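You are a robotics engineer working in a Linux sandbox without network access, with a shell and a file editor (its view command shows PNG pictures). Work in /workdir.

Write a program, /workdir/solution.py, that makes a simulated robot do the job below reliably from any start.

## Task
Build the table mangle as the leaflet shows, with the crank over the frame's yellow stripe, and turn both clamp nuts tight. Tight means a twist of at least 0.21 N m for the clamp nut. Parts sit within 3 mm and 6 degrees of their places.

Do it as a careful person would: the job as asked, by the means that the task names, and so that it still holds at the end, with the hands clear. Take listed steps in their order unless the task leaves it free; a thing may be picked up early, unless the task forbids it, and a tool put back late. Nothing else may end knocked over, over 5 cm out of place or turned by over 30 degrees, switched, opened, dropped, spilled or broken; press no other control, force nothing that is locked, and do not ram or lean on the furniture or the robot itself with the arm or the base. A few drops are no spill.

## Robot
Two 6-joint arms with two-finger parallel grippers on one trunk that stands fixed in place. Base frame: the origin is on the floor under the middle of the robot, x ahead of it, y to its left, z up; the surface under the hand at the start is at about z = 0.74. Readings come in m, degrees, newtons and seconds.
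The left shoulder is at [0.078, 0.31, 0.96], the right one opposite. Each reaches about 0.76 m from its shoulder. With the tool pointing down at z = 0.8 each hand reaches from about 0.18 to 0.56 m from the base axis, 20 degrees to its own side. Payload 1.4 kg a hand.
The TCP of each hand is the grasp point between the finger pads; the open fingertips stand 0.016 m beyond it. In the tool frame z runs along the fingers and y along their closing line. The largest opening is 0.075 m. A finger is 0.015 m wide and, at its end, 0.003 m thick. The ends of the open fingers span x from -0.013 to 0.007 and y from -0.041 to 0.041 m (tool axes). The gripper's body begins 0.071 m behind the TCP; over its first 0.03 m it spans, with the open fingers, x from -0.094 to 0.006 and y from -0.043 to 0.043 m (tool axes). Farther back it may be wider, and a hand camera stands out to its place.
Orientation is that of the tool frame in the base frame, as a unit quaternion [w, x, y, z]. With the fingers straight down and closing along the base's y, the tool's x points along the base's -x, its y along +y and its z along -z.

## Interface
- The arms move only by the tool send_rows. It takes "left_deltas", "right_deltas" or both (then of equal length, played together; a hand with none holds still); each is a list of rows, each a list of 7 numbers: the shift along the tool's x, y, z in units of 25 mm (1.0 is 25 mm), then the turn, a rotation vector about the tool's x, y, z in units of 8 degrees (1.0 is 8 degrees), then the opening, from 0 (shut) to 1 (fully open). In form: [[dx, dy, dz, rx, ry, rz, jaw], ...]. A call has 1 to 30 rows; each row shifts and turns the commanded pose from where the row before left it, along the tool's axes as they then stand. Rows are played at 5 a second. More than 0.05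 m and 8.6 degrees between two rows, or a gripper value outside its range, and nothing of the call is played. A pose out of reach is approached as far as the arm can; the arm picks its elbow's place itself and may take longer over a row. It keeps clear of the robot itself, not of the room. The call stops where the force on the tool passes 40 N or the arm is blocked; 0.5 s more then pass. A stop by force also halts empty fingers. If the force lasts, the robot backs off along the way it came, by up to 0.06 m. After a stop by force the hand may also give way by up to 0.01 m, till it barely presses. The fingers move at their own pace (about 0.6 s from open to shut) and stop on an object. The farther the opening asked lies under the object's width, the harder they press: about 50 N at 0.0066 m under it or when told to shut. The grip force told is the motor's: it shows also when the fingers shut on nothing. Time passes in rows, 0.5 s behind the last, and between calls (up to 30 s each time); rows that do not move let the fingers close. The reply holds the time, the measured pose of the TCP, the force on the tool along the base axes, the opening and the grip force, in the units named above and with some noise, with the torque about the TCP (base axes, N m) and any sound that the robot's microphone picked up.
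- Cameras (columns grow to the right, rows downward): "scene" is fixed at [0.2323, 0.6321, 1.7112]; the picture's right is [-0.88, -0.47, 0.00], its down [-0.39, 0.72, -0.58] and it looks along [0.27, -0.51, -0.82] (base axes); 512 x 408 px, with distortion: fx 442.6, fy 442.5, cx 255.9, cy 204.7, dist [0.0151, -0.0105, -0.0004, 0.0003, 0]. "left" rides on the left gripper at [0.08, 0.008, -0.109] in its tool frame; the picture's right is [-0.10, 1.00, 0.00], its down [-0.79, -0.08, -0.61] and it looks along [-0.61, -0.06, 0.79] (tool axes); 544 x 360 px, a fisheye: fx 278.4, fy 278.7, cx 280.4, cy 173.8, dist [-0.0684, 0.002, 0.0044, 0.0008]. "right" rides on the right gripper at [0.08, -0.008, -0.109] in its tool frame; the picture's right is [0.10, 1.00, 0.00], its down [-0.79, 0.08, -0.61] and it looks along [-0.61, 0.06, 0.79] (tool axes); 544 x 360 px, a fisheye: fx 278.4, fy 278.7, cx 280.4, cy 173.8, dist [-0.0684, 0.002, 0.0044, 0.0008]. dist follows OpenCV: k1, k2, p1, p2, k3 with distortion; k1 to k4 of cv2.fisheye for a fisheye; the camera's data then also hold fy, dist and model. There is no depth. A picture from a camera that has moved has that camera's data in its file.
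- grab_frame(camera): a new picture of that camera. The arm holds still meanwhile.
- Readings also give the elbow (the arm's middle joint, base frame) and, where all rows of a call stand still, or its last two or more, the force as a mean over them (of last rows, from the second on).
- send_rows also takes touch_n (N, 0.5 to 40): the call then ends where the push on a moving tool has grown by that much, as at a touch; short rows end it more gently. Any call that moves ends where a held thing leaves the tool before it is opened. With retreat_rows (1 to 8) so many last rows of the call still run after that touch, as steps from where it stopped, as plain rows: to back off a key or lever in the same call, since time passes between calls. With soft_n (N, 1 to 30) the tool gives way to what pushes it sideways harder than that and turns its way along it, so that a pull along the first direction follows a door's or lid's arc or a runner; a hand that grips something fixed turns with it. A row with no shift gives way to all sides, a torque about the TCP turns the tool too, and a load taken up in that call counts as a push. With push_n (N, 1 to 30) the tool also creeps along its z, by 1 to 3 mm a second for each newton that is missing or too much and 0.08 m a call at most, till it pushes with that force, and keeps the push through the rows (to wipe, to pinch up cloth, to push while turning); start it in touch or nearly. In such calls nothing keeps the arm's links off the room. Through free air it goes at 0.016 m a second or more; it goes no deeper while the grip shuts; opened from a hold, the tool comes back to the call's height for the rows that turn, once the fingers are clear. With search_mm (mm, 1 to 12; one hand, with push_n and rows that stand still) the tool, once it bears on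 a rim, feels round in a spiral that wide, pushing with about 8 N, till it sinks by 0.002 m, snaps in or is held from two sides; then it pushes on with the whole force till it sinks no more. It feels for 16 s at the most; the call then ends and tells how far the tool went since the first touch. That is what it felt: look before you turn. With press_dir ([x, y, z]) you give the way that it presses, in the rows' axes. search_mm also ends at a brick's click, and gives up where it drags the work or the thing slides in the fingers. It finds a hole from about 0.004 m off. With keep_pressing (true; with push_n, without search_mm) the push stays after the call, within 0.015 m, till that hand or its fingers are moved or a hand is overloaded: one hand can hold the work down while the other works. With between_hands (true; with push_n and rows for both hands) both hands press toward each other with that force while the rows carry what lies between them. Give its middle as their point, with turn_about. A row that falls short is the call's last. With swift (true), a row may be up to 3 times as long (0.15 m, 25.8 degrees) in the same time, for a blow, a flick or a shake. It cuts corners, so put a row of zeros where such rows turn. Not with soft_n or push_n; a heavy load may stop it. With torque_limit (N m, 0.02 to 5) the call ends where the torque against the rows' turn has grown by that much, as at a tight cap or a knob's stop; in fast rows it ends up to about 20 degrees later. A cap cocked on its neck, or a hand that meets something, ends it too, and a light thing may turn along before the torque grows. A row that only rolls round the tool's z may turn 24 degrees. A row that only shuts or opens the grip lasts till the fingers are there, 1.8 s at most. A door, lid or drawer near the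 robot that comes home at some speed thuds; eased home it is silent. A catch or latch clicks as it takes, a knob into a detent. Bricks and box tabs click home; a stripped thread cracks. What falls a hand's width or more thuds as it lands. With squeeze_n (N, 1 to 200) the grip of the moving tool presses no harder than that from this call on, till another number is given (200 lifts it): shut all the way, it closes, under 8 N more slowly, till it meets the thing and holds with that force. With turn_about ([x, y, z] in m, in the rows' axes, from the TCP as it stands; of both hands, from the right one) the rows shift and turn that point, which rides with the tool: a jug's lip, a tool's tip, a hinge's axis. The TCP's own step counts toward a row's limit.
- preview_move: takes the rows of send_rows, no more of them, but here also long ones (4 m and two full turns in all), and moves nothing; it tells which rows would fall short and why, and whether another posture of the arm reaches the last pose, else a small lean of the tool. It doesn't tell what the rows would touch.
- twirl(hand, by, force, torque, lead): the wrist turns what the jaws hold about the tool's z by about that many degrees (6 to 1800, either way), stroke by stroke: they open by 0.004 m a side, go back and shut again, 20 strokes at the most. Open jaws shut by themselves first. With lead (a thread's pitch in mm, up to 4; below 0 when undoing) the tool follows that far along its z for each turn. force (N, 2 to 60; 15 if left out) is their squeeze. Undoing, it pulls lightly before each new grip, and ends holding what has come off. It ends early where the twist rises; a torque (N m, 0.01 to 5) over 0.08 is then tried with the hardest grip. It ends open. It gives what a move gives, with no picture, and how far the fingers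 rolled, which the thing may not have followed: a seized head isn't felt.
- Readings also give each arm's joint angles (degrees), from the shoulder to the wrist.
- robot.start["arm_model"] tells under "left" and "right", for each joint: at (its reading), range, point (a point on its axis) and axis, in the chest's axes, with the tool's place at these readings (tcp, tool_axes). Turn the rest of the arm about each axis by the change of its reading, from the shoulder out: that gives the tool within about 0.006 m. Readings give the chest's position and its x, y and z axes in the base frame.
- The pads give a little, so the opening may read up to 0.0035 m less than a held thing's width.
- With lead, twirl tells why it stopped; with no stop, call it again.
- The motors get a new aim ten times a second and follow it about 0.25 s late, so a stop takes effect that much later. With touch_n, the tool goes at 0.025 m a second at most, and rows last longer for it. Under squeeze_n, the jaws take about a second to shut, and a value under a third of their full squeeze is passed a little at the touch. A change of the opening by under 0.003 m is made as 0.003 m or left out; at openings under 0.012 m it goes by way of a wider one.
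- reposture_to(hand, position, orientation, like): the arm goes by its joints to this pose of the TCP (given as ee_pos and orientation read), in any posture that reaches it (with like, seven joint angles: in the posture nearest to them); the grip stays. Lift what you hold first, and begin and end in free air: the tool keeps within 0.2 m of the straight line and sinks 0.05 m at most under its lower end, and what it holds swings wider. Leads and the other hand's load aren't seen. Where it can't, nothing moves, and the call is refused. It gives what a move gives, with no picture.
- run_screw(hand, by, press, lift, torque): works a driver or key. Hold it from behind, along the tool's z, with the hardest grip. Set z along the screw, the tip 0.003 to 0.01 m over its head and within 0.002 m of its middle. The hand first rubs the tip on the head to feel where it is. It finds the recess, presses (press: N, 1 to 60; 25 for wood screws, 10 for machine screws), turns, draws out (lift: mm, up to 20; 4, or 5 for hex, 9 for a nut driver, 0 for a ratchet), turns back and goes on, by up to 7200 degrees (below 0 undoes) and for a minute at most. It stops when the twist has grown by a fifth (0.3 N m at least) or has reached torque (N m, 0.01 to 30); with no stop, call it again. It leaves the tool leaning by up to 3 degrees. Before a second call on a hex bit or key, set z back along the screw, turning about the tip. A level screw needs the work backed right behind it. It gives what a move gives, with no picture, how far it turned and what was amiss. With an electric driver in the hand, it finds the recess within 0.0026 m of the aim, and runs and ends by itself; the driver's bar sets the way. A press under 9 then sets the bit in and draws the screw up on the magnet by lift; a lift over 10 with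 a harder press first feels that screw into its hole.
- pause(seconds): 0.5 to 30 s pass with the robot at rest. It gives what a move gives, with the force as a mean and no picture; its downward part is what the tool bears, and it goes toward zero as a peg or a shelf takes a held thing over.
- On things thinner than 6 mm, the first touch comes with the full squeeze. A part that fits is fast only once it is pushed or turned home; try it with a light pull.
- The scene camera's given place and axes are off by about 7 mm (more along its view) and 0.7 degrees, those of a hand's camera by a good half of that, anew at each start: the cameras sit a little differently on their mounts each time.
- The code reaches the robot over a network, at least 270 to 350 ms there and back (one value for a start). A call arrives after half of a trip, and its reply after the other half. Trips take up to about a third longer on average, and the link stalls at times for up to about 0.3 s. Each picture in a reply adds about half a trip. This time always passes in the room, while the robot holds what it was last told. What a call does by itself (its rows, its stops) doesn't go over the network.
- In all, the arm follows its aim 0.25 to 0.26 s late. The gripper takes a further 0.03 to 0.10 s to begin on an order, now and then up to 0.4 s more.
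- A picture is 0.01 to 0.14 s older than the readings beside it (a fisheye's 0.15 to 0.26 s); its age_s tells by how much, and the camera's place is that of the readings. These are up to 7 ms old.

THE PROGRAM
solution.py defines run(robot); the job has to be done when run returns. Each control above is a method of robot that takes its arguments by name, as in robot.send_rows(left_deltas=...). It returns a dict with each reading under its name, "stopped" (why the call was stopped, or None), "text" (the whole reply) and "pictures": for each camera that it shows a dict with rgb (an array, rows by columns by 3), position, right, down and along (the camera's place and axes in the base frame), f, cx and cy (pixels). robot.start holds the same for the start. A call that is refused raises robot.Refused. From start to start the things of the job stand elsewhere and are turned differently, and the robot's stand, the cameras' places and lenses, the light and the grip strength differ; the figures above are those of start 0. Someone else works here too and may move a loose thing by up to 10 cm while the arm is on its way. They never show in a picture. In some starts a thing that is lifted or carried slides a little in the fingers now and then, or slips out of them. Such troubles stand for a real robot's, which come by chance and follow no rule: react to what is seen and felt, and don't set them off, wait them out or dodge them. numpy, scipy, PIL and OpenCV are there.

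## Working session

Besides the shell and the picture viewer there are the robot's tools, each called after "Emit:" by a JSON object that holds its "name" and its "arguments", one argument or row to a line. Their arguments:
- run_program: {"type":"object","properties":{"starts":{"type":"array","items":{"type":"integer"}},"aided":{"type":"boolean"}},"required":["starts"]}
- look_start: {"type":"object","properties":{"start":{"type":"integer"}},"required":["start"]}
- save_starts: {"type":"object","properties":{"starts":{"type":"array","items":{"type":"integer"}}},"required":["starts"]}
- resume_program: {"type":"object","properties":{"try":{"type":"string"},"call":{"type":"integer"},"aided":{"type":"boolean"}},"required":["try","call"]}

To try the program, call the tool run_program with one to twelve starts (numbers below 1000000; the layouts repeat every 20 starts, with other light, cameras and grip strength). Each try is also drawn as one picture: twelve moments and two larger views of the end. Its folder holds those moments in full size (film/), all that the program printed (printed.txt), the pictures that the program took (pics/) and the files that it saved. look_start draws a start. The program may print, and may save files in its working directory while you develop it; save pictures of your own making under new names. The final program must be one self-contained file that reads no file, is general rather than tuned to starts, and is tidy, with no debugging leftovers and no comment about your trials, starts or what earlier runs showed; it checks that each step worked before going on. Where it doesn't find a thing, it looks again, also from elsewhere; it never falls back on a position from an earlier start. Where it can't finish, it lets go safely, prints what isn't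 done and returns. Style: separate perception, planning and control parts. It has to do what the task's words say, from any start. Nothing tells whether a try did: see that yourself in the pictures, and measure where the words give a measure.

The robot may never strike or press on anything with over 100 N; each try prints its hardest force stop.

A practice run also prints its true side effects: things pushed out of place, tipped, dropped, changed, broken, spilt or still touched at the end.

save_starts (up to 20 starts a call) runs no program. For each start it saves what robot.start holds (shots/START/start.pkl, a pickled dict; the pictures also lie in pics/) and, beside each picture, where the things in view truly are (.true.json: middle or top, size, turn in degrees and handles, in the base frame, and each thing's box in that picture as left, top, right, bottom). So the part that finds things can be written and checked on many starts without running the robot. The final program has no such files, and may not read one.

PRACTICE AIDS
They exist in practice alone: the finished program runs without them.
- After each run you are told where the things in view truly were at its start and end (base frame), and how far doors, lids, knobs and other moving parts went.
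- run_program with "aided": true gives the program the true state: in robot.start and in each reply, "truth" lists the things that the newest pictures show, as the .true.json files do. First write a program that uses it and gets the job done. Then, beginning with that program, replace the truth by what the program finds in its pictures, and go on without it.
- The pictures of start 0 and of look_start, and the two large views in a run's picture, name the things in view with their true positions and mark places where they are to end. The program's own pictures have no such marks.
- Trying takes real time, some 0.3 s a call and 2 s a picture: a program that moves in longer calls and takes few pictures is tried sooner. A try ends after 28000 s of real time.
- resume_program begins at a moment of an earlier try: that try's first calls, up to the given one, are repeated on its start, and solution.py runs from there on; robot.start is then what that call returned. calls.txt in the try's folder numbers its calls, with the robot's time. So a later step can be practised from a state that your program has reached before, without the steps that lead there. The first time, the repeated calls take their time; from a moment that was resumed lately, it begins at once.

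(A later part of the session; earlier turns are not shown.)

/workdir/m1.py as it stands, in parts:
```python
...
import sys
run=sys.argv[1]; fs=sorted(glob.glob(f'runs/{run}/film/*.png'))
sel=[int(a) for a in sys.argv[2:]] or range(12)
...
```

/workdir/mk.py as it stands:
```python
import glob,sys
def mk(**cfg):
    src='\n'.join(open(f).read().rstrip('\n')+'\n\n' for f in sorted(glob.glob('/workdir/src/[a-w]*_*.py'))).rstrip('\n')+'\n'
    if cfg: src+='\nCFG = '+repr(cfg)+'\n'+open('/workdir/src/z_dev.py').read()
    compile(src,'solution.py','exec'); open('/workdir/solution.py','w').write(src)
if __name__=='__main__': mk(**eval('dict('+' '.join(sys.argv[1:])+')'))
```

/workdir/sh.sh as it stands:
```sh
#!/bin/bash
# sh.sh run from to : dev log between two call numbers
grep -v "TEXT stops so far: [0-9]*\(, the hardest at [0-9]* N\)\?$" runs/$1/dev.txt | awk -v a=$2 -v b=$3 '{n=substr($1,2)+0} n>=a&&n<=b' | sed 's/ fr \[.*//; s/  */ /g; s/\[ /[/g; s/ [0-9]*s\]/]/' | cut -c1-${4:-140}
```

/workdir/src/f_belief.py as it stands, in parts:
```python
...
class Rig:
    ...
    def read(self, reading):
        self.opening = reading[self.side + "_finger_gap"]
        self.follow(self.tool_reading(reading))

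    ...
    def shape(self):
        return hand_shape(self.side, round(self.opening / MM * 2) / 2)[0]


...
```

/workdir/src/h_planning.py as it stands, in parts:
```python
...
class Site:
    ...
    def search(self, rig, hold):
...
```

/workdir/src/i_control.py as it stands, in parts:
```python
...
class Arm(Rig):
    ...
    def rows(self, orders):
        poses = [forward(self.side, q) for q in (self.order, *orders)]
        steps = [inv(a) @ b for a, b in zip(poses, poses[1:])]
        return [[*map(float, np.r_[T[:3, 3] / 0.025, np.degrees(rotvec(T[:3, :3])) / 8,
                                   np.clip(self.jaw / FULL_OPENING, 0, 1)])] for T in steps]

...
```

```bash
cd /workdir && for r in runs/048*; do python - "$r" <<'E'
import sys,re
r=sys.argv[1]
out=[];cur=[]
for l in open(r+'/dev.txt'):
    if '===== tighten' in l:
        if cur: out.append(cur)
        cur=[]
    m=re.search(r'twist (\S+) yaw (\S+) gap (\S+)',l)
    if m: cur.append((float(m[1]),float(m[2])))
out.append(cur)
for c in out:
    print(r[-8:],'idle',[t for t,_ in c[:4]],'... end',' '.join(f'{t:.2f}@{y:.0f}' for t,y in c[-8:]))
E
done; ./sh.sh 048_start78 570 600 150 | grep -v spot; ./sh.sh 048_start78 660 704 150| grep -v spot
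```

```text
start100 idle [0.0, 0.0, 0.05, 0.07] ... end 0.09@-82 0.03@-96 0.17@-111 0.28@55 0.31@53 0.33@52 0.39@50 0.44@48
start100 idle [0.07, 0.04, 0.02, 0.03] ... end 0.04@23 0.04@8 0.04@-7 0.03@-22 0.11@-37 0.28@85 0.48@83 0.34@81
start102 idle [0.01, 0.02, 0.03, 0.05] ... end 0.04@-74 0.04@-90 0.05@-97 0.21@32 0.29@28 0.29@26 0.42@24 0.38@22
start102 idle [0.02, 0.02, 0.08, -0.01] ... end 0.07@30 0.02@15 0.10@-0 0.14@-14 0.20@-20 0.23@-24 0.34@-28 0.38@-30
start104 idle [0.01, 0.03, -0.01, 0.04] ... end 0.04@15 0.07@0 0.03@-15 0.12@-30 0.20@-36 0.17@-40 0.37@-44 0.45@-45
start104 idle [0.06, 0.01, 0.01, 0.0] ... end 0.03@54 0.03@39 0.02@24 0.08@9 0.32@-5 0.30@-7 0.33@-9 0.39@-11
start105 idle [0.07, 0.06, 0.01, 0.04] ... end 0.03@-53 -0.02@-52 -0.01@-53 0.05@-53 0.01@-53 0.02@-53 0.07@-53 0.05@-53
start105 idle [0.33, 0.41, 0.4] ... end 0.33@92 0.41@91 0.40@89
start105 idle [0.04, 0.05, 0.05, 0.07] ... end -0.01@-90 0.14@-104 0.19@-111 0.25@-115 0.34@-118 0.26@-118 0.51@48 0.57@47
start106 idle [0.01, 0.01, 0.0, -0.01] ... end 0.04@-37 0.04@-38 0.04@-37 0.05@-38 0.03@-37 0.05@-38 0.00@-38 0.09@-37
start106 idle [0.36, 0.35] ... end 0.36@86 0.35@84
start106 idle [0.03, 0.02, 0.05, 0.05] ... end 0.06@-104 0.19@46 0.26@42 0.25@39 0.18@36 0.33@31 0.39@29 0.37@28
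start107 idle [0.04, 0.01, 0.01, 0.04] ... end 0.02@-52 0.01@-52 0.02@-52 0.06@-52 0.04@-52 0.25@-51 0.54@85 0.60@84
start107 idle [0.01, 0.07, 0.03, 0.03] ... end 0.05@2 0.09@-14 0.06@-29 0.10@-43 0.10@-58 0.08@-74 0.11@-89 0.38@-103
start107 idle [0.3, 0.41, 0.3, 0.55] ... end 0.30@33 0.41@31 0.30@29 0.55@28 0.67@26
start109 idle [0.05, 0.01, 0.06, 0.05] ... end -0.02@-60 0.02@-60 0.01@-60 0.04@-60 0.07@-60 0.21@-59 0.38@85 0.41@83
start109 idle [-0.02, 0.04, 0.03, 0.0] ... end -0.02@-30 0.06@-44 0.09@-60 0.29@-73 0.17@-76 0.24@-80 0.33@-83 0.39@-85
start111 idle [0.07, 0.0, 0.01, 0.09] ... end 0.05@8 0.04@-7 0.03@-22 0.04@-38 0.12@-45 0.22@84 0.38@81 0.39@79
start111 idle [0.08, 0.06, 0.06, 0.06] ... end 0.07@-14 0.08@-22 0.05@-37 0.03@-51 0.06@-66 0.01@-81 -0.02@-96 0.04@-112
start111 idle [0.1, 0.04, 0.15, 0.29] ... end 0.10@38 0.04@22 0.15@9 0.29@3 0.27@1 0.34@-1 0.39@-3
start114 idle [0.03, 0.03, 0.04, 0.01] ... end 0.02@-14 0.09@-29 0.16@-43 0.28@-49 0.31@-51 0.29@-52 0.34@-54 0.41@-56
start114 idle [0.04, 0.08, 0.06, 0.01] ... end 0.07@68 0.08@53 0.00@38 0.25@24 0.27@21 0.26@19 0.34@17 0.34@15
start116 idle [0.05, 0.03, 0.01, 0.09] ... end 0.06@-52 0.06@-52 0.04@-52 0.07@-52 0.01@-52 0.23@-51 0.53@94 0.60@92
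start116 idle [0.02, 0.02, 0.04, 0.05] ... end 0.04@25 0.04@9 0.04@-6 0.03@-21 0.09@-37 0.06@-52 0.06@-68 0.05@-84
start116 idle [0.02, 0.04, 0.02, 0.05] ... end 0.03@-98 0.05@-105 0.00@38 0.08@24 0.30@9 0.32@8 0.35@6 0.44@4
_start74 idle [0.0, 0.05, 0.01, 0.04] ... end 0.05@53 0.03@38 0.06@23 0.21@8 0.23@5 0.26@1 0.34@-1 0.35@-3
_start74 idle [0.05, 0.06, 0.03, 0.01] ... end 0.03@-30 0.11@-44 0.23@-58 0.14@-63 0.36@-68 0.32@-70 0.37@-72 0.44@-74
_start78 idle [0.0, 0.0, -0.04, 0.06] ... end 0.05@-45 0.03@-45 0.06@-45 0.07@-45 0.03@-45 0.03@-45 0.01@-45 0.11@-45
_start78 idle [0.4, 0.45] ... end 0.40@78 0.45@75
_start78 idle [0.04, 0.08, 0.04, 0.03] ... end 0.04@-97 0.07@-97 0.06@-97 0.08@-97 0.04@-97 0.03@-97 0.02@-97 0.05@-97
_start78 idle [0.03, 0.04, 0.03, 0.05] ... end 0.07@-97 0.13@31 0.18@25 0.18@19 0.24@14 0.33@12 0.35@10 0.42@8
[570] nut [109.7 21.9 176.9] [(0.929, 26.0), (0.924, 134.0)]
[572] jaws right 28.7 F 14.5
[573] twist 0.11 yaw -44.7 gap 28.6
[577] jaws right 29.2 F 14.7
[578] STOPPED stopped in row 15 (right hand): the held thing left the tool; the commanded pose is now the measured one
[578] TEXT stopped in row 15 (right hand): the held thing left the tool; the commanded pose is now the measured one
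[578] SETBACK the right arm was stopped: stopped in row 15 (right hand): the held thing left the tool; the commanded pose is now the measured one
[580] jaws right 16.0 F 0.0
[580] ===== tighten clamp nut
[583] nut [110. 21.9 176. ] [(0.929, 26.0), (0.923, -10.0)]
[586] jaws right 28.6 F 50.1
[587] twist 0.4 yaw 77.7 gap 28.6
[588] twist 0.45 yaw 75.4 gap 28.6
[592] nut [110.1 21.9 176.1] [(0.929, 26.0), (0.923, -25.0)]
[592] ===== tighten clamp nut
[596] nut [-109.9 -21.6 181.8] [(0.929, 26.0), (0.923, -25.0)]
[599] jaws left 29.4 F 14.0
[600] twist 0.04 yaw -97.3 gap 29.5
[661] jaws left 27.8 F 14.5
[662] twist 0.02 yaw -97.3 gap 27.8
[666] jaws left 27.8 F 15.0
[667] twist 0.05 yaw -97.2 gap 27.8
[671] jaws left 0.0 F 0.0
[671] SETBACK the fingers didn't close on a clamp nut
[673] jaws left 16.0 F 0.1
[673] ===== tighten clamp nut
[675] nut [-109.9 -22.1 176.7] [(0.924, -165.0), (0.923, -25.0)]
[678] jaws left 28.4 F 49.8
[679] twist 0.03 yaw 30.8 gap 28.4
[680] twist 0.04 yaw 15.6 gap 28.4
[681] twist 0.03 yaw 0.9 gap 28.4
[682] twist 0.05 yaw -13.9 gap 28.4
[683] twist 0.04 yaw -29.3 gap 28.3
[684] twist 0.06 yaw -43.9 gap 28.3
[685] twist 0.1 yaw -58.7 gap 28.3
[686] twist 0.08 yaw -74.1 gap 28.3
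[687] twist 0.09 yaw -89.0 gap 28.3
[688] twist 0.07 yaw -96.7 gap 28.3
[692] jaws left 28.6 F 50.2
[693] twist 0.13 yaw 31.3 gap 28.6
[694] twist 0.18 yaw 24.7 gap 28.6
[695] twist 0.18 yaw 19.4 gap 28.6
[696] twist 0.24 yaw 14.4 gap 28.6
[697] twist 0.33 yaw 11.9 gap 28.6
[698] twist 0.35 yaw 9.9 gap 28.6
[699] twist 0.42 yaw 8.2 gap 28.6
[703] nut [-109.6 -22.2 176.9] [(0.923, 15.0), (0.923, -25.0)]
[704] NOTE fitted 12 tight 2
[704] end, cpu 107
```

```bash
cd /workdir && python mk.py "ck='/workdir/runs/048_start104/ck'+sorted((f[2:-4] for f in __import__('os').listdir('/workdir/runs/048_start104') if f.startswith('ck')),key=int)[-1]+'.pkl', do='first=[n for n in job.parts(NUT) if n.tight][0]; job.build(); first.tight=False; first.stiff=True; job.build()'" && grep "^CFG" solution.py
```

```text
CFG = {'ck': '/workdir/runs/048_start104/ck483.pkl', 'do': 'first=[n for n in job.parts(NUT) if n.tight][0]; job.build(); first.tight=False; first.stiff=True; job.build()'}
```

Emit:
{"name": "resume_program", "arguments": {
  "try": "048_start104",
  "call": 483,
  "aided": true
}}

```text
start 104: the program ran to its end; ended at 1734 s after 110 calls; force stops 0; side effects: none; picture: runs/049_start104/film.png
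truly, at the start (base frame, m): mangle frame middle [0.529, -0.039, 0.836], turned -91.0 degrees; crank roller middle [0.513, 0.185, 0.759], turned -7.0 degrees; pressure roller middle [0.412, 0.462, 0.76], turned -16.0 degrees; drip pan middle [0.384, 0.363, 0.75], turned -4.0 degrees; mangle top bar middle [0.497, -0.277, 0.765], turned -166.0 degrees; bearing block middle [0.328, -0.135, 0.753], turned -105.0 degrees; feed board middle [0.525, -0.49, 0.758], turned 8.0 degrees; rubber spring middle [0.285, -0.197, 0.748], turned 72.0 degrees; bearing block middle [0.401, -0.082, 0.753], turned 16.0 degrees; feed board middle [0.514, -0.416, 0.758], turned 8.0 degrees; rubber spring middle [0.33, -0.32, 0.748], turned -130.0 degrees; clamp nut middle [0.311, -0.395, 0.747], turned -135.0 degrees; clamp nut middle [0.288, -0.039, 0.747], turned 44.0 degrees; ribbed board middle [0.513, -0.406, 0.747], turned -82.0 degrees; roller rest middle [0.487, 0.242, 0.754], turned -97.0 degrees
truly, at the end (base frame, m): mangle frame middle [0.435, -0.005, 0.836], turned -91.0 degrees; crank roller middle [0.416, -0.036, 0.815], turned -91.0 degrees; pressure roller middle [0.436, -0.005, 0.86], turned -91.0 degrees; drip pan middle [0.435, -0.004, 0.762], turned -91.0 degrees; mangle top bar middle [0.435, -0.006, 0.922], turned -91.0 degrees; bearing block middle [0.438, 0.105, 0.886], turned -91.0 degrees; feed board middle [0.492, -0.005, 0.826], turned 89.0 degrees; bearing block middle [0.434, -0.116, 0.886], turned 89.0 degrees; feed board middle [0.379, -0.005, 0.826], turned 89.0 degrees; rubber spring middle [0.433, -0.116, 0.899], turned -131.0 degrees; clamp nut middle [0.455, -0.115, 0.923], turned -83.0 degrees; clamp nut middle [0.415, 0.105, 0.923], turned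 58.0 degrees; ribbed board middle [0.513, -0.406, 0.747], turned -82.0 degrees; roller rest middle [0.487, 0.242, 0.754], turned -97.0 degrees
[593 1734s] NOTE fitted 12 tight 2
[593 1734s] end, cpu 4
```

```bash
cd /workdir && grep -n "twist\|=====\| nut \[" runs/049_start104/dev.txt | tail -22 | cut -c1-150
```

```text
31:[549 1635s]   twist 0.03 yaw -51.8 gap 28.1
33:[554 1652s]   twist 0.08 yaw -51.9 gap 28.1
35:[559 1670s]   twist -0.02 yaw -52.3 gap 28.1
37:[564 1682s]   twist 0.07 yaw 84.1 gap 28.1
38:[565 1684s]   twist -0.02 yaw 69.1 gap 28.1
39:[566 1685s]   twist 0.06 yaw 54.1 gap 28.1
40:[567 1687s]   twist 0.0 yaw 38.9 gap 28.1
41:[568 1688s]   twist 0.01 yaw 23.8 gap 28.1
42:[569 1690s]   twist 0.06 yaw 9.3 gap 27.7
43:[570 1691s]   twist 0.3 yaw -5.4 gap 27.7
44:[571 1692s]   twist 0.26 yaw -6.8 gap 27.4
45:[572 1694s]   twist 0.33 yaw -9.1 gap 27.4
46:[573 1695s]   twist 0.44 yaw -11.2 gap 27.4
48:[577 1700s]   nut [109.8  22.1 176.2] [(0.923, -83.0), (0.923, 64.0)]
49:[577 1700s] ===== tighten clamp nut
51:[580 1712s]   nut [-110.   -22.2  175.7] [(0.923, -83.0), (0.923, 64.0)]
53:[584 1719s]   twist 0.31 yaw 32.2 gap 28.4
54:[585 1720s]   twist 0.27 yaw 30.3 gap 28.1
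55:[586 1722s]   twist 0.17 yaw 27.3 gap 28.1
56:[587 1723s]   twist 0.52 yaw 23.1 gap 27.4
57:[588 1724s]   twist 0.56 yaw 21.8 gap 27.4
59:[592 1729s]   nut [-109.9  -22.2  176.9] [(0.923, -83.0), (0.923, 58.0)]
```

View /workdir/runs/048_start116/film.png

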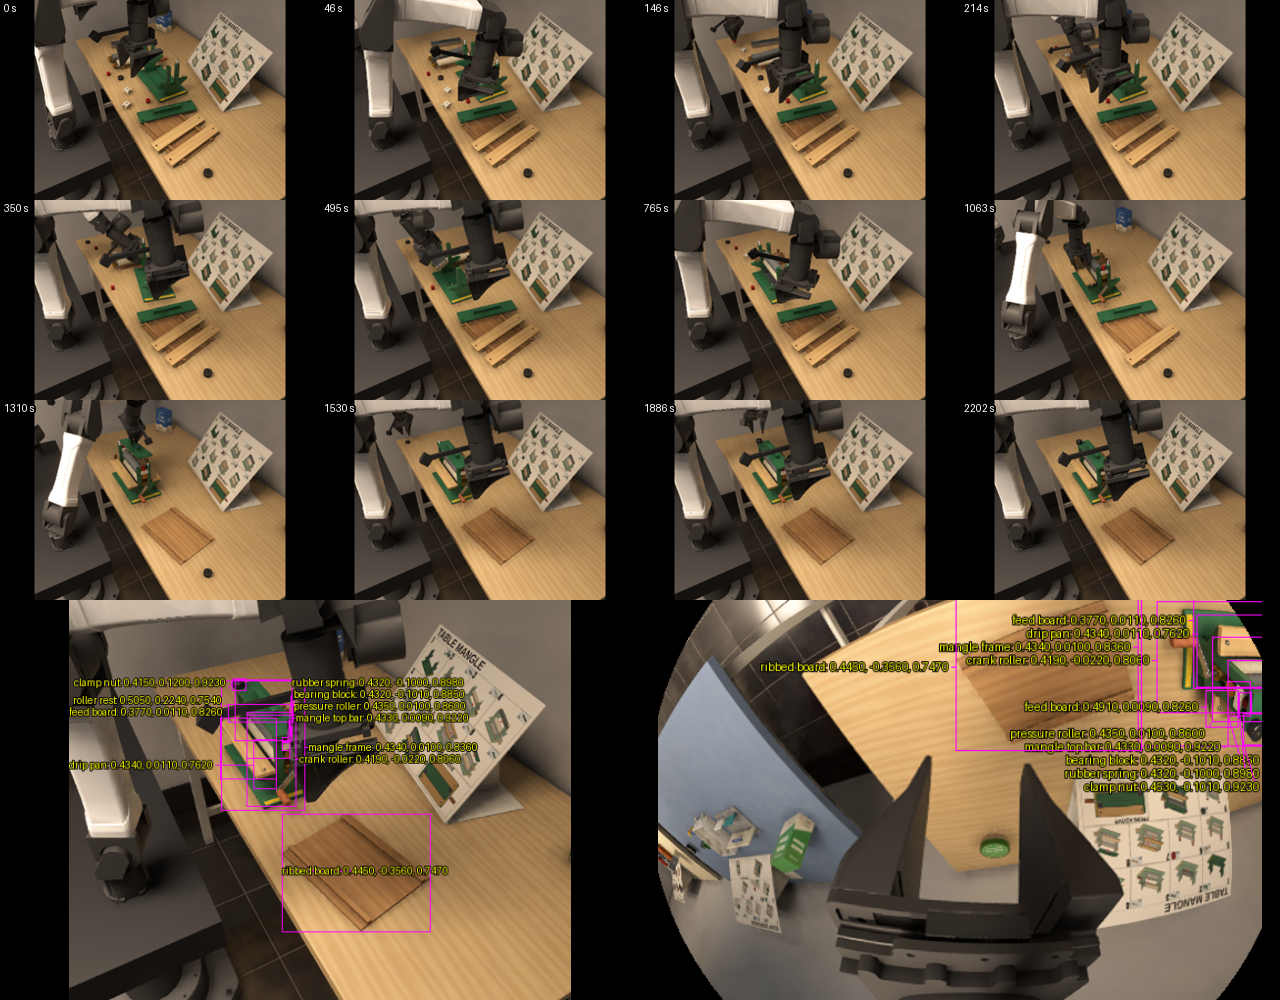

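```bash
cd /workdir && python mk.py && cp solution.py bak/solution_clean_1.py && grep -n "truth\|pickle\|open(\|CFG\|print(" solution.py; wc -l solution.py; tail -12 solution.py
```

```text
703:        """Sums up the edges; the outline may be a little swollen or shrunk, in pixels and in truth."""
955:    def footprint(cls, bodies):
960:        return self.distances(self.bare & ~self.footprint(bodies))
1102:    means, covered = from_above(views, 0, features), Ground.footprint(known)
1324:            allowed &= ~Ground.footprint([thing.body for thing in known if thing.kind.small])
1895:    clear = Ground.distances(~Ground.footprint(room.obstacles))
2620:        spare = Ground.distances(~Ground.footprint(swept))
2765:        print(f"Given up, since {trouble}. Not done: {'; '.join(job.left_undone())}.")
2767:        print("The mangle is built and both clamp nuts are tight.")
2767 solution.py
        return ([f"a {part.kind.name} isn't fitted" for part in self.loose()] +
                ["a clamp nut isn't tight" for nut in self.parts(NUT) if not nut.tight])


def run(robot):
    job = Job(robot)
    trouble = job.build()
    job.stand_clear()
    if trouble:
        print(f"Given up, since {trouble}. Not done: {'; '.join(job.left_undone())}.")
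    else:
        print("The mangle is built and both clamp nuts are tight.")
```

Emit:
{"name": "run_program", "arguments": {
  "starts": [1000,1001,1002,1003,1004,1005,1006,1007,1008,1009]
}}

```text
start 1000: the program ran to its end; ended at 1780 s after 609 calls; force stops 0; side effects: none; picture: runs/050_start1000/film.png
truly, at the start (base frame, m): mangle frame middle [0.555, 0.059, 0.836], turned -93.0 degrees; crank roller middle [0.548, 0.279, 0.759], turned 8.0 degrees; pressure roller middle [0.503, 0.362, 0.766], turned 8.0 degrees; drip pan middle [0.616, 0.486, 0.75], turned 22.0 degrees; mangle top bar middle [0.573, -0.191, 0.766], turned 5.0 degrees; bearing block middle [0.343, 0.248, 0.753], turned 43.0 degrees; feed board middle [0.515, -0.384, 0.758], turned 12.0 degrees; rubber spring middle [0.488, -0.118, 0.748], turned -55.0 degrees; bearing block middle [0.359, 0.038, 0.753], turned -136.0 degrees; feed board middle [0.499, -0.311, 0.758], turned 12.0 degrees; rubber spring middle [0.426, 0.033, 0.748], turned 116.0 degrees; clamp nut middle [0.371, -0.098, 0.747], turned -85.0 degrees; clamp nut middle [0.327, -0.163, 0.747], turned -124.0 degrees; ribbed board middle [0.497, -0.301, 0.747], turned -78.0 degrees; roller rest middle [0.508, 0.327, 0.754], turned -82.0 degrees
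truly, at the end (base frame, m): mangle frame middle [0.438, 0.046, 0.836], turned -89.0 degrees; crank roller middle [0.422, 0.014, 0.81], turned -89.0 degrees; pressure roller middle [0.438, 0.047, 0.86], turned -89.0 degrees; drip pan middle [0.438, 0.047, 0.762], turned -89.0 degrees; mangle top bar middle [0.439, 0.047, 0.922], turned 91.0 degrees; bearing block middle [0.439, -0.065, 0.885], turned 91.0 degrees; feed board middle [0.495, 0.047, 0.826], turned 91.0 degrees; bearing block middle [0.437, 0.156, 0.885], turned -89.0 degrees; feed board middle [0.381, 0.045, 0.826], turned 91.0 degrees; rubber spring middle [0.438, -0.064, 0.898], turned 39.0 degrees; clamp nut middle [0.415, 0.156, 0.923], turned 10.0 degrees; clamp nut middle [0.461, -0.064, 0.923], turned -127.0 degrees; roller rest middle [0.508, 0.327, 0.754], turned -82.0 degrees; ribbed board middle [0.497, -0.301, 0.747], turned -78.0 degrees
The mangle is built and both clamp nuts are tight.

start 1001: the program ran to its end; ended at 1983 s after 678 calls; force stops 0; side effects: none; picture: runs/050_start1001/film.png
truly, at the start (base frame, m): mangle frame middle [0.637, 0.041, 0.836], turned -75.0 degrees; crank roller middle [0.568, 0.268, 0.759], turned 3.0 degrees; pressure roller middle [0.531, 0.355, 0.766], turned 3.0 degrees; drip pan middle [0.643, 0.475, 0.75], turned 170.0 degrees; mangle top bar middle [0.483, -0.225, 0.768], turned 24.0 degrees; bearing block middle [0.484, 0.035, 0.753], turned 69.0 degrees; feed board middle [0.547, -0.372, 0.758], turned 24.0 degrees; rubber spring middle [0.491, 0.114, 0.748], turned 0.0 degrees; bearing block middle [0.42, -0.079, 0.753], turned 124.0 degrees; feed board middle [0.517, -0.303, 0.758], turned 24.0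 degrees; rubber spring middle [0.384, -0.011, 0.748], turned -128.0 degrees; clamp nut middle [0.441, 0.094, 0.747], turned -164.0 degrees; clamp nut middle [0.432, 0.148, 0.747], turned -84.0 degrees; ribbed board middle [0.513, -0.294, 0.747], turned -66.0 degrees; roller rest middle [0.533, 0.32, 0.754], turned -87.0 degrees
truly, at the end (base frame, m): mangle frame middle [0.437, 0.03, 0.836], turned -90.0 degrees; crank roller middle [0.418, -0.002, 0.815], turned -90.0 degrees; pressure roller middle [0.437, 0.03, 0.86], turned -90.0 degrees; drip pan middle [0.436, 0.031, 0.762], turned 90.0 degrees; mangle top bar middle [0.436, 0.029, 0.922], turned 90.0 degrees; bearing block middle [0.436, 0.14, 0.885], turned 90.0 degrees; feed board middle [0.493, 0.03, 0.826], turned 90.0 degrees; rubber spring middle [0.437, -0.08, 0.898], turned -29.0 degrees; bearing block middle [0.437, -0.08, 0.885], turned 90.0 degrees; feed board middle [0.381, 0.03, 0.826], turned 90.0 degrees; rubber spring middle [0.435, 0.14, 0.898], turned -82.0 degrees; clamp nut middle [0.414, 0.14, 0.923], turned -168.0 degrees; clamp nut middle [0.46, -0.08, 0.923], turned -172.0 degrees; ribbed board middle [0.513, -0.294, 0.747], turned -66.0 degrees; roller rest middle [0.533, 0.32, 0.754], turned -87.0 degrees
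The mangle is built and both clamp nuts are tight.

start 1002: the program ran to its end; ended at 2015 s after 713 calls; force stops 0; side effects: none; picture: runs/050_start1002/film.png
truly, at the start (base frame, m): mangle frame middle [0.602, -0.082, 0.836], turned -95.0 degrees; crank roller middle [0.609, 0.181, 0.759], turned 0.0 degrees; pressure roller middle [0.577, 0.27, 0.766], turned 0.0 degrees; drip pan middle [0.552, 0.423, 0.75], turned 7.0 degrees; mangle top bar middle [0.534, -0.305, 0.768], turned -11.0 degrees; bearing block middle [0.38, -0.03, 0.753], turned 138.0 degrees; feed board middle [0.555, -0.477, 0.758], turned -14.0 degrees; rubber spring middle [0.387, 0.068, 0.748], turned 57.0 degrees; bearing block middle [0.438, 0.088, 0.753], turned -153.0 degrees; feed board middle [0.572, -0.404, 0.758], turned -14.0 degrees; rubber spring middle [0.393, -0.19, 0.748], turned 69.0 degrees; clamp nut middle [0.463, -0.061, 0.747], turned 127.0 degrees; clamp nut middle [0.417, -0.329, 0.747], turned -67.0 degrees; ribbed board middle [0.575, -0.394, 0.747], turned -104.0 degrees; roller rest middle [0.577, 0.235, 0.754], turned -90.0 degrees
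truly, at the end (base frame, m): mangle frame middle [0.436, -0.007, 0.836], turned -91.0 degrees; crank roller middle [0.417, -0.04, 0.815], turned -91.0 degrees; pressure roller middle [0.436, -0.008, 0.86], turned -91.0 degrees; drip pan middle [0.436, -0.007, 0.762], turned -91.0 degrees; mangle top bar middle [0.436, -0.008, 0.922], turned 89.0 degrees; bearing block middle [0.433, -0.118, 0.885], turned -91.0 degrees; feed board middle [0.493, -0.008, 0.826], turned 89.0 degrees; rubber spring middle [0.439, 0.102, 0.898], turned 124.0 degrees; bearing block middle [0.438, 0.102, 0.885], turned -91.0 degrees; feed board middle [0.38, -0.005, 0.826], turned 89.0 degrees; rubber spring middle [0.433, -0.118, 0.898], turned 52.0 degrees; clamp nut middle [0.417, 0.104, 0.923], turned 132.0 degrees; clamp nut middle [0.456, -0.117, 0.923], turned -32.0 degrees; ribbed board middle [0.575, -0.394, 0.747], turned -104.0 degrees
The mangle is built and both clamp nuts are tight.

start 1003: the program ran to its end; ended at 1834 s after 623 calls; force stops 0; side effects: none; picture: runs/050_start1003/film.png
truly, at the start (base frame, m): mangle frame middle [0.59, 0.053, 0.836], turned -95.0 degrees; crank roller middle [0.557, 0.258, 0.759], turned 2.0 degrees; pressure roller middle [0.661, 0.553, 0.76], turned 158.0 degrees; drip pan middle [0.621, 0.432, 0.75], turned -176.0 degrees; mangle top bar middle [0.561, -0.22, 0.767], turned 19.0 degrees; bearing block middle [0.398, 0.164, 0.753], turned 170.0 degrees; feed board middle [0.519, -0.397, 0.758], turned 13.0 degrees; rubber spring middle [0.672, -0.119, 0.748], turned 46.0 degrees; bearing block middle [0.381, 0.0, 0.753], turned -79.0 degrees; feed board middle [0.501, -0.324, 0.758], turned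 13.0 degrees; rubber spring middle [0.449, -0.021, 0.748], turned -18.0 degrees; clamp nut middle [0.455, -0.102, 0.747], turned -3.0 degrees; clamp nut middle [0.454, 0.172, 0.747], turned 29.0 degrees; ribbed board middle [0.499, -0.314, 0.747], turned -77.0 degrees; roller rest middle [0.523, 0.311, 0.754], turned -88.0 degrees
truly, at the end (base frame, m): mangle frame middle [0.437, 0.017, 0.836], turned -89.0 degrees; crank roller middle [0.42, -0.015, 0.81], turned -89.0 degrees; pressure roller middle [0.437, 0.018, 0.86], turned 91.0 degrees; drip pan middle [0.436, 0.018, 0.762], turned 91.0 degrees; mangle top bar middle [0.436, 0.018, 0.922], turned 91.0 degrees; bearing block middle [0.439, -0.092, 0.886], turned -89.0 degrees; feed board middle [0.493, 0.018, 0.826], turned 91.0 degrees; rubber spring middle [0.439, -0.093, 0.899], turned 35.0 degrees; bearing block middle [0.435, 0.128, 0.886], turned -89.0 degrees; feed board middle [0.38, 0.016, 0.826], turned 91.0 degrees; rubber spring middle [0.435, 0.128, 0.899], turned 12.0 degrees; clamp nut middle [0.461, -0.092, 0.923], turned -22.0 degrees; clamp nut middle [0.413, 0.127, 0.923], turned 6.0 degrees; ribbed board middle [0.499, -0.314, 0.747], turned -77.0 degrees; roller rest middle [0.523, 0.311, 0.754], turned -88.0 degrees
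The mangle is built and both clamp nuts are tight.

start 1004: the program ran to its end; ended at 1818 s after 615 calls; force stops 0; side effects: none; picture: runs/050_start1004/film.png
truly, at the start (base frame, m): mangle frame middle [0.529, -0.039, 0.836], turned -91.0 degrees; crank roller middle [0.513, 0.185, 0.759], turned -7.0 degrees; pressure roller middle [0.412, 0.462, 0.76], turned -16.0 degrees; drip pan middle [0.384, 0.363, 0.75], turned -4.0 degrees; mangle top bar middle [0.497, -0.277, 0.765], turned -166.0 degrees; bearing block middle [0.328, -0.135, 0.753], turned -105.0 degrees; feed board middle [0.525, -0.49, 0.758], turned 8.0 degrees; rubber spring middle [0.285, -0.197, 0.748], turned 72.0 degrees; bearing block middle [0.401, -0.082, 0.753], turned 16.0 degrees; feed board middle [0.514, -0.416, 0.758], turned 8.0 degrees; rubber spring middle [0.33, -0.32, 0.748], turned -130.0 degrees; clamp nut middle [0.311, -0.395, 0.747], turned -135.0 degrees; clamp nut middle [0.288, -0.039, 0.747], turned 44.0 degrees; roller rest middle [0.487, 0.242, 0.754], turned -97.0 degrees; ribbed board middle [0.513, -0.406, 0.747], turned -82.0 degrees
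truly, at the end (base frame, m): mangle frame middle [0.435, -0.004, 0.836], turned -91.0 degrees; crank roller middle [0.415, -0.036, 0.815], turned -91.0 degrees; pressure roller middle [0.435, -0.003, 0.86], turned -91.0 degrees; drip pan middle [0.435, -0.003, 0.762], turned -91.0 degrees; mangle top bar middle [0.434, -0.004, 0.922], turned -91.0 degrees; bearing block middle [0.437, 0.107, 0.885], turned -91.0 degrees; feed board middle [0.491, -0.005, 0.826], turned 89.0 degrees; rubber spring middle [0.436, 0.107, 0.898], turned 41.0 degrees; bearing block middle [0.433, -0.114, 0.885], turned -91.0 degrees; feed board middle [0.378, -0.004, 0.826], turned 89.0 degrees; rubber spring middle [0.434, -0.114, 0.898], turned -131.0 degrees; clamp nut middle [0.455, -0.114, 0.923], turned -167.0 degrees; clamp nut middle [0.415, 0.107, 0.923], turned 63.0 degrees; ribbed board middle [0.513, -0.406, 0.747], turned -82.0 degrees; roller rest middle [0.487, 0.242, 0.754], turned -97.0 degrees
The mangle is built and both clamp nuts are tight.

start 1005: the program ran to its end; ended at 1713 s after 581 calls; force stops 0; side effects: none; picture: runs/050_start1005/film.png
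truly, at the start (base frame, m): mangle frame middle [0.516, -0.036, 0.836], turned -87.0 degrees; crank roller middle [0.475, 0.178, 0.759], turned 3.0 degrees; pressure roller middle [0.437, 0.264, 0.766], turned 3.0 degrees; drip pan middle [0.491, 0.427, 0.75], turned 41.0 degrees; mangle top bar middle [0.485, -0.244, 0.767], turned 176.0 degrees; bearing block middle [0.309, 0.082, 0.753], turned 46.0 degrees; feed board middle [0.567, -0.445, 0.758], turned -2.0 degrees; rubber spring middle [0.288, 0.183, 0.748], turned 129.0 degrees; bearing block middle [0.369, -0.04, 0.753], turned -92.0 degrees; feed board middle [0.569, -0.37, 0.758], turned -2.0 degrees; rubber spring middle [0.382, -0.111, 0.748], turned 63.0 degrees; clamp nut middle [0.32, -0.192, 0.747], turned -20.0 degrees; clamp nut middle [0.314, -0.124, 0.747], turned -176.0 degrees; roller rest middle [0.439, 0.229, 0.754], turned -87.0 degrees; ribbed board middle [0.57, -0.36, 0.747], turned -92.0 degrees
truly, at the end (base frame, m): mangle frame middle [0.433, -0.006, 0.836], turned -91.0 degrees; crank roller middle [0.415, -0.037, 0.81], turned -91.0 degrees; pressure roller middle [0.434, -0.005, 0.86], turned -91.0 degrees; drip pan middle [0.433, -0.005, 0.762], turned -91.0 degrees; mangle top bar middle [0.432, -0.007, 0.922], turned -91.0 degrees; feed board middle [0.49, -0.008, 0.826], turned 89.0 degrees; bearing block middle [0.431, -0.117, 0.886], turned -91.0 degrees; feed board middle [0.376, -0.005, 0.826], turned 89.0 degrees; rubber spring middle [0.431, -0.116, 0.899], turned 35.0 degrees; clamp nut middle [0.452, -0.116, 0.923], turned -47.0 degrees; clamp nut middle [0.414, 0.105, 0.923], turned -167.0 degrees; roller rest middle [0.439, 0.229, 0.754], turned -87.0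 degrees; ribbed board middle [0.57, -0.36, 0.747], turned -92.0 degrees
The mangle is built and both clamp nuts are tight.

start 1006: the program ran to its end; ended at 1714 s after 602 calls; force stops 0; side effects: none; picture: runs/050_start1006/film.png
truly, at the start (base frame, m): mangle frame middle [0.566, 0.066, 0.836], turned -89.0 degrees; crank roller middle [0.48, 0.29, 0.759], turned 3.0 degrees; pressure roller middle [0.442, 0.377, 0.766], turned 3.0 degrees; drip pan middle [0.57, 0.484, 0.75], turned -16.0 degrees; mangle top bar middle [0.596, -0.18, 0.768], turned -175.0 degrees; bearing block middle [0.408, 0.073, 0.753], turned 108.0 degrees; feed board middle [0.563, -0.35, 0.758], turned 1.0 degrees; rubber spring middle [0.394, -0.063, 0.748], turned -116.0 degrees; bearing block middle [0.354, 0.143, 0.753], turned -146.0 degrees; feed board middle [0.561, -0.275, 0.758], turned 1.0 degrees; rubber spring middle [0.328, -0.131, 0.748], turned 26.0 degrees; clamp nut middle [0.417, -0.173, 0.747], turned -140.0 degrees; clamp nut middle [0.409, 0.0, 0.747], turned -4.0 degrees; ribbed board middle [0.561, -0.265, 0.747], turned -89.0 degrees; roller rest middle [0.444, 0.342, 0.754], turned -87.0 degrees
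truly, at the end (base frame, m): mangle frame middle [0.422, 0.056, 0.836], turned -91.0 degrees; crank roller middle [0.403, 0.024, 0.815], turned -91.0 degrees; pressure roller middle [0.422, 0.056, 0.86], turned -91.0 degrees; drip pan middle [0.422, 0.056, 0.762], turned -91.0 degrees; mangle top bar middle [0.422, 0.056, 0.922], turned -91.0 degrees; bearing block middle [0.42, -0.054, 0.885], turned 89.0 degrees; feed board middle [0.478, 0.055, 0.826], turned 89.0 degrees; rubber spring middle [0.419, -0.054, 0.898], turned -116.0 degrees; bearing block middle [0.423, 0.166, 0.885], turned -91.0 degrees; feed board middle [0.365, 0.057, 0.826], turned 89.0 degrees; clamp nut middle [0.443, -0.055, 0.923], turned -135.0 degrees; clamp nut middle [0.402, 0.166, 0.923], turned 17.0 degrees; roller rest middle [0.444, 0.341, 0.754], turned -87.0 degrees; ribbed board middle [0.561, -0.265, 0.747], turned -89.0 degrees
The mangle is built and both clamp nuts are tight.

start 1007: the program ran to its end; ended at 1994 s after 659 calls; force stops 0; side effects: none; picture: runs/050_start1007/film.png
truly, at the start (base frame, m): mangle frame middle [0.59, -0.055, 0.836], turned -94.0 degrees; crank roller middle [0.483, 0.15, 0.759], turned -2.0 degrees; pressure roller middle [0.453, 0.239, 0.766], turned -2.0 degrees; drip pan middle [0.457, 0.427, 0.75], turned -19.0 degrees; mangle top bar middle [0.522, -0.284, 0.768], turned -9.0 degrees; bearing block middle [0.291, 0.092, 0.753], turned 89.0 degrees; feed board middle [0.475, -0.465, 0.758], turned -1.0 degrees; rubber spring middle [0.443, -0.047, 0.748], turned -62.0 degrees; bearing block middle [0.367, -0.028, 0.753], turned 152.0 degrees; feed board middle [0.477, -0.39, 0.758], turned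 -1.0 degrees; rubber spring middle [0.352, -0.219, 0.748], turned -79.0 degrees; clamp nut middle [0.398, -0.093, 0.747], turned -89.0 degrees; clamp nut middle [0.293, -0.24, 0.747], turned 127.0 degrees; ribbed board middle [0.477, -0.38, 0.747], turned -91.0 degrees; roller rest middle [0.452, 0.204, 0.754], turned -92.0 degrees
truly, at the end (base frame, m): mangle frame middle [0.436, -0.018, 0.836], turned -90.0 degrees; crank roller middle [0.416, -0.05, 0.815], turned -90.0 degrees; pressure roller middle [0.436, -0.018, 0.86], turned -90.0 degrees; drip pan middle [0.435, -0.018, 0.762], turned -90.0 degrees; mangle top bar middle [0.436, -0.019, 0.922], turned 89.0 degrees; bearing block middle [0.437, 0.092, 0.885], turned 90.0 degrees; feed board middle [0.492, -0.019, 0.826], turned 90.0 degrees; rubber spring middle [0.437, 0.092, 0.898], turned 29.0 degrees; bearing block middle [0.435, -0.129, 0.885], turned 90.0 degrees; feed board middle [0.379, -0.019, 0.826], turned 90.0 degrees; rubber spring middle [0.435, -0.129, 0.898], turned -104.0 degrees; clamp nut middle [0.457, -0.129, 0.923], turned -58.0 degrees; clamp nut middle [0.415, 0.092, 0.923], turned 152.0 degrees; ribbed board middle [0.477, -0.38, 0.747], turned -91.0 degrees; roller rest middle [0.452, 0.204, 0.754], turned -92.0 degrees
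The mangle is built and both clamp nuts are tight.

start 1008: the program ran to its end; ended at 2085 s after 700 calls; force stops 0; side effects: none; picture: runs/050_start1008/film.png
truly, at the start (base frame, m): mangle frame middle [0.483, 0.002, 0.836], turned 115.0 degrees; crank roller middle [0.458, 0.224, 0.759], turned 1.0 degrees; pressure roller middle [0.424, 0.312, 0.766], turned 1.0 degrees; drip pan middle [0.535, 0.436, 0.75], turned 170.0 degrees; mangle top bar middle [0.488, -0.232, 0.768], turned 169.0 degrees; bearing block middle [0.244, 0.152, 0.753], turned 108.0 degrees; feed board middle [0.384, -0.394, 0.758], turned -16.0 degrees; rubber spring middle [0.251, -0.195, 0.748], turned -61.0 degrees; bearing block middle [0.293, 0.083, 0.753], turned -65.0 degrees; feed board middle [0.405, -0.322, 0.758], turned -16.0 degrees; rubber spring middle [0.324, -0.031, 0.748], turned 103.0 degrees; clamp nut middle [0.23, -0.305, 0.747], turned -11.0 degrees; clamp nut middle [0.318, -0.081, 0.747], turned 156.0 degrees; ribbed board middle [0.408, -0.312, 0.747], turned -106.0 degrees; roller rest middle [0.425, 0.277, 0.754], turned -89.0 degrees
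truly, at the end (base frame, m): mangle frame middle [0.423, 0.004, 0.836], turned 92.0 degrees; crank roller middle [0.439, 0.038, 0.81], turned 92.0 degrees; pressure roller middle [0.423, 0.003, 0.86], turned -88.0 degrees; drip pan middle [0.423, 0.004, 0.762], turned 92.0 degrees; mangle top bar middle [0.423, 0.005, 0.922], turned -88.0 degrees; bearing block middle [0.42, 0.114, 0.885], turned -88.0 degrees; feed board middle [0.479, 0.006, 0.826], turned 92.0 degrees; rubber spring middle [0.426, -0.106, 0.898], turned -119.0 degrees; bearing block middle [0.427, -0.106, 0.885], turned -88.0 degrees; feed board middle [0.367, 0.003, 0.826], turned 92.0 degrees; clamp nut middle [0.449, -0.105, 0.923], turned -86.0 degrees; clamp nut middle [0.398, 0.114, 0.923], turned 135.0 degrees; ribbed board middle [0.408, -0.312, 0.747], turned -106.0 degrees; roller rest middle [0.425, 0.277, 0.754], turned -89.0 degrees
The mangle is built and both clamp nuts are tight.

start 1009: the program ran to its end; ended at 1614 s after 534 calls; force stops 0; side effects: none; picture: runs/050_start1009/film.png
truly, at the start (base frame, m): mangle frame middle [0.532, -0.087, 0.836], turned -80.0 degrees; crank roller middle [0.514, 0.122, 0.759], turned 0.0 degrees; pressure roller middle [0.48, 0.21, 0.766], turned 0.0 degrees; drip pan middle [0.537, 0.384, 0.75], turned -114.0 degrees; mangle top bar middle [0.511, -0.362, 0.768], turned -171.0 degrees; bearing block middle [0.353, -0.123, 0.753], turned 81.0 degrees; feed board middle [0.445, -0.53, 0.758], turned 4.0 degrees; rubber spring middle [0.32, -0.059, 0.748], turned -98.0 degrees; bearing block middle [0.314, -0.269, 0.753], turned -174.0 degrees; feed board middle [0.439, -0.455, 0.758], turned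 4.0 degrees; rubber spring middle [0.486, -0.283, 0.748], turned 26.0 degrees; clamp nut middle [0.326, 0.039, 0.747], turned 102.0 degrees; clamp nut middle [0.317, -0.215, 0.747], turned 48.0 degrees; ribbed board middle [0.438, -0.445, 0.747], turned -86.0 degrees; roller rest middle [0.481, 0.175, 0.754], turned -90.0 degrees
truly, at the end (base frame, m): mangle frame middle [0.436, -0.05, 0.836], turned -91.0 degrees; crank roller middle [0.418, -0.082, 0.81], turned -91.0 degrees; pressure roller middle [0.437, -0.05, 0.86], turned -91.0 degrees; drip pan middle [0.437, -0.05, 0.762], turned 88.0 degrees; mangle top bar middle [0.436, -0.051, 0.922], turned -92.0 degrees; bearing block middle [0.439, 0.06, 0.885], turned -91.0 degrees; feed board middle [0.493, -0.051, 0.826], turned 89.0 degrees; bearing block middle [0.434, -0.161, 0.885], turned -91.0 degrees; feed board middle [0.38, -0.049, 0.826], turned 89.0 degrees; rubber spring middle [0.434, -0.16, 0.898], turned 25.0 degrees; clamp nut middle [0.417, 0.06, 0.923], turned 104.0 degrees; clamp nut middle [0.455, -0.161, 0.923], turned 7.0 degrees; ribbed board middle [0.438, -0.445, 0.747], turned -86.0 degrees; roller rest middle [0.48, 0.176, 0.754], turned -89.0 degrees
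The mangle is built and both clamp nuts are tight.
```

```bash
cd /workdir && ls runs/050_start1000 runs/050_start1000/film | head -40; ls runs/050_start1000/pics | wc -l; head -5 runs/050_start1000/calls.txt | cut -c1-250; for r in runs/050*; do echo == $r; grep -i -n "stop\|thud\|left the tool\|crack\|sound\|blocked" $r/calls.txt | cut -c1-200 | head -8; done; df -h /workdir | tail -1
```

```text
runs/050_start1000:
calls.txt
film
film.png
pics
printed.txt
solution.py

runs/050_start1000/film:
00_0s.png
01_41s.png
02_123s.png
03_210s.png
04_306s.png
05_433s.png
06_607s.png
07_836s.png
08_1097s.png
09_1360s.png
10_1596s.png
11_1780s.png
252
1 2.9 s send_rows
2 5.4 s send_rows
3 5.7 s grab_frame
4 8.1 s send_rows
5 8.4 s grab_frame
== runs/050_start1000
== runs/050_start1001
== runs/050_start1002
== runs/050_start1003
== runs/050_start1004
== runs/050_start1005
== runs/050_start1006
== runs/050_start1007
== runs/050_start1008
== runs/050_start1009
/dev/vda        252G   16G   66G  19% /
```

```bash
cd /workdir && ls runs/050_start1000/pics | tail -6; python - <<'E'
import glob,cv2,numpy as np
ims=[]
for r in sorted(glob.glob('runs/050_start*')):
    f=sorted(glob.glob(r+'/film/*.png'))[-1]
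    im=cv2.imread(f); print(r,im.shape,end=' ')
    im=cv2.resize(im,(400,int(400*im.shape[0]/im.shape[1])))
    cv2.putText(im,r[-4:],(4,16),0,.55,(0,255,255),1); ims.append(im)
h=max(i.shape[0] for i in ims); ims=[cv2.copyMakeBorder(i,0,h-i.shape[0],0,0,0) for i in ims]
while len(ims)%4: ims.append(ims[0]*0)
cv2.imwrite('v/ends050.png',np.vstack([np.hstack(ims[i:i+4]) for i in range(0,len(ims),4)]))
E
```

```text
643_right.json
643_right.png
656_right.json
656_right.png
666_right.json
666_right.png
runs/050_start1000 (400, 640, 3) runs/050_start1001 (400, 640, 3) runs/050_start1002 (400, 640, 3) runs/050_start1003 (400, 640, 3) runs/050_start1004 (400, 640, 3) runs/050_start1005 (400, 640, 3) runs/050_start1006 (400, 640, 3) runs/050_start1007 (400, 640, 3) runs/050_start1008 (400, 640, 3) runs/050_start1009 (400, 640, 3) 
```

View /workdir/v/ends050.png

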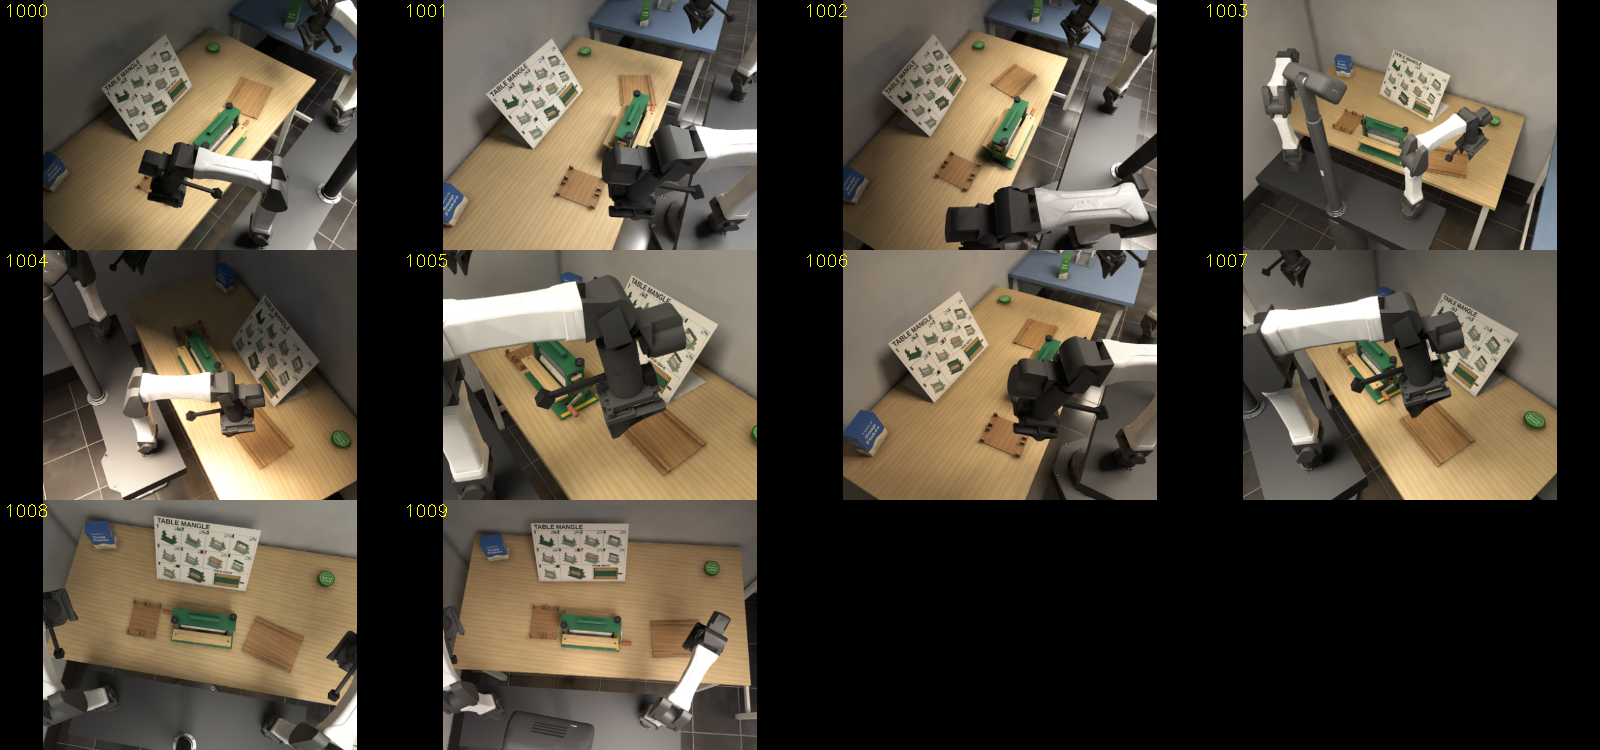

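```bash
cd /workdir && python - <<'E'
import glob,re,collections
C=collections.Counter(); n=0; rows=[]
for r in sorted(glob.glob('runs/04[0-8]_*')):
    try: L=open(r+'/dev.txt').read().split('\n')
    except: continue
    if not L or not L[0].startswith(('[0 ','[2','[1')) : pass
    n+=1; cur=''; act=''
    for l in L:
        m=re.search(r'===== (.*)',l)
        if m: cur=m[1]
        m=re.search(r'\] (take|set_down|insert|lay_in|put_aside) (.*)',l)
        if m: act=m[1]
        if 'SETBACK' in l and ('left the tool' in l or 'slipped' in l):
            k=' '.join(cur.split()[:3]); C[k]+=1
            if 'tighten' not in k: rows.append((r[5:],l.split()[0],k,act))
print(n,C)
for x in rows: print(*x)
E
```

```text
47 Counter({'tighten clamp nut': 8, 'fit_part feed board': 3, 'fit_part rubber spring': 2, 'fit_part drip pan': 2, 'carry bearing block': 1, 'fit_part bearing block': 1, 'fit_part top bar': 1, 'fit_part pressure roller': 1})
040_start52 [77 carry bearing block set_down
040_start63 [260 fit_part bearing block insert
046_start62 [314 fit_part rubber spring insert
046_start64 [83 fit_part drip pan lay_in
046_start65 [293 fit_part feed board insert
046_start65 [356 fit_part feed board insert
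046_start69 [95 fit_part drip pan lay_in
046_start70 [515 fit_part top bar insert
047_start78 [305 fit_part rubber spring insert
047_start78 [383 fit_part feed board insert
048_start78 [227 fit_part pressure roller insert
```

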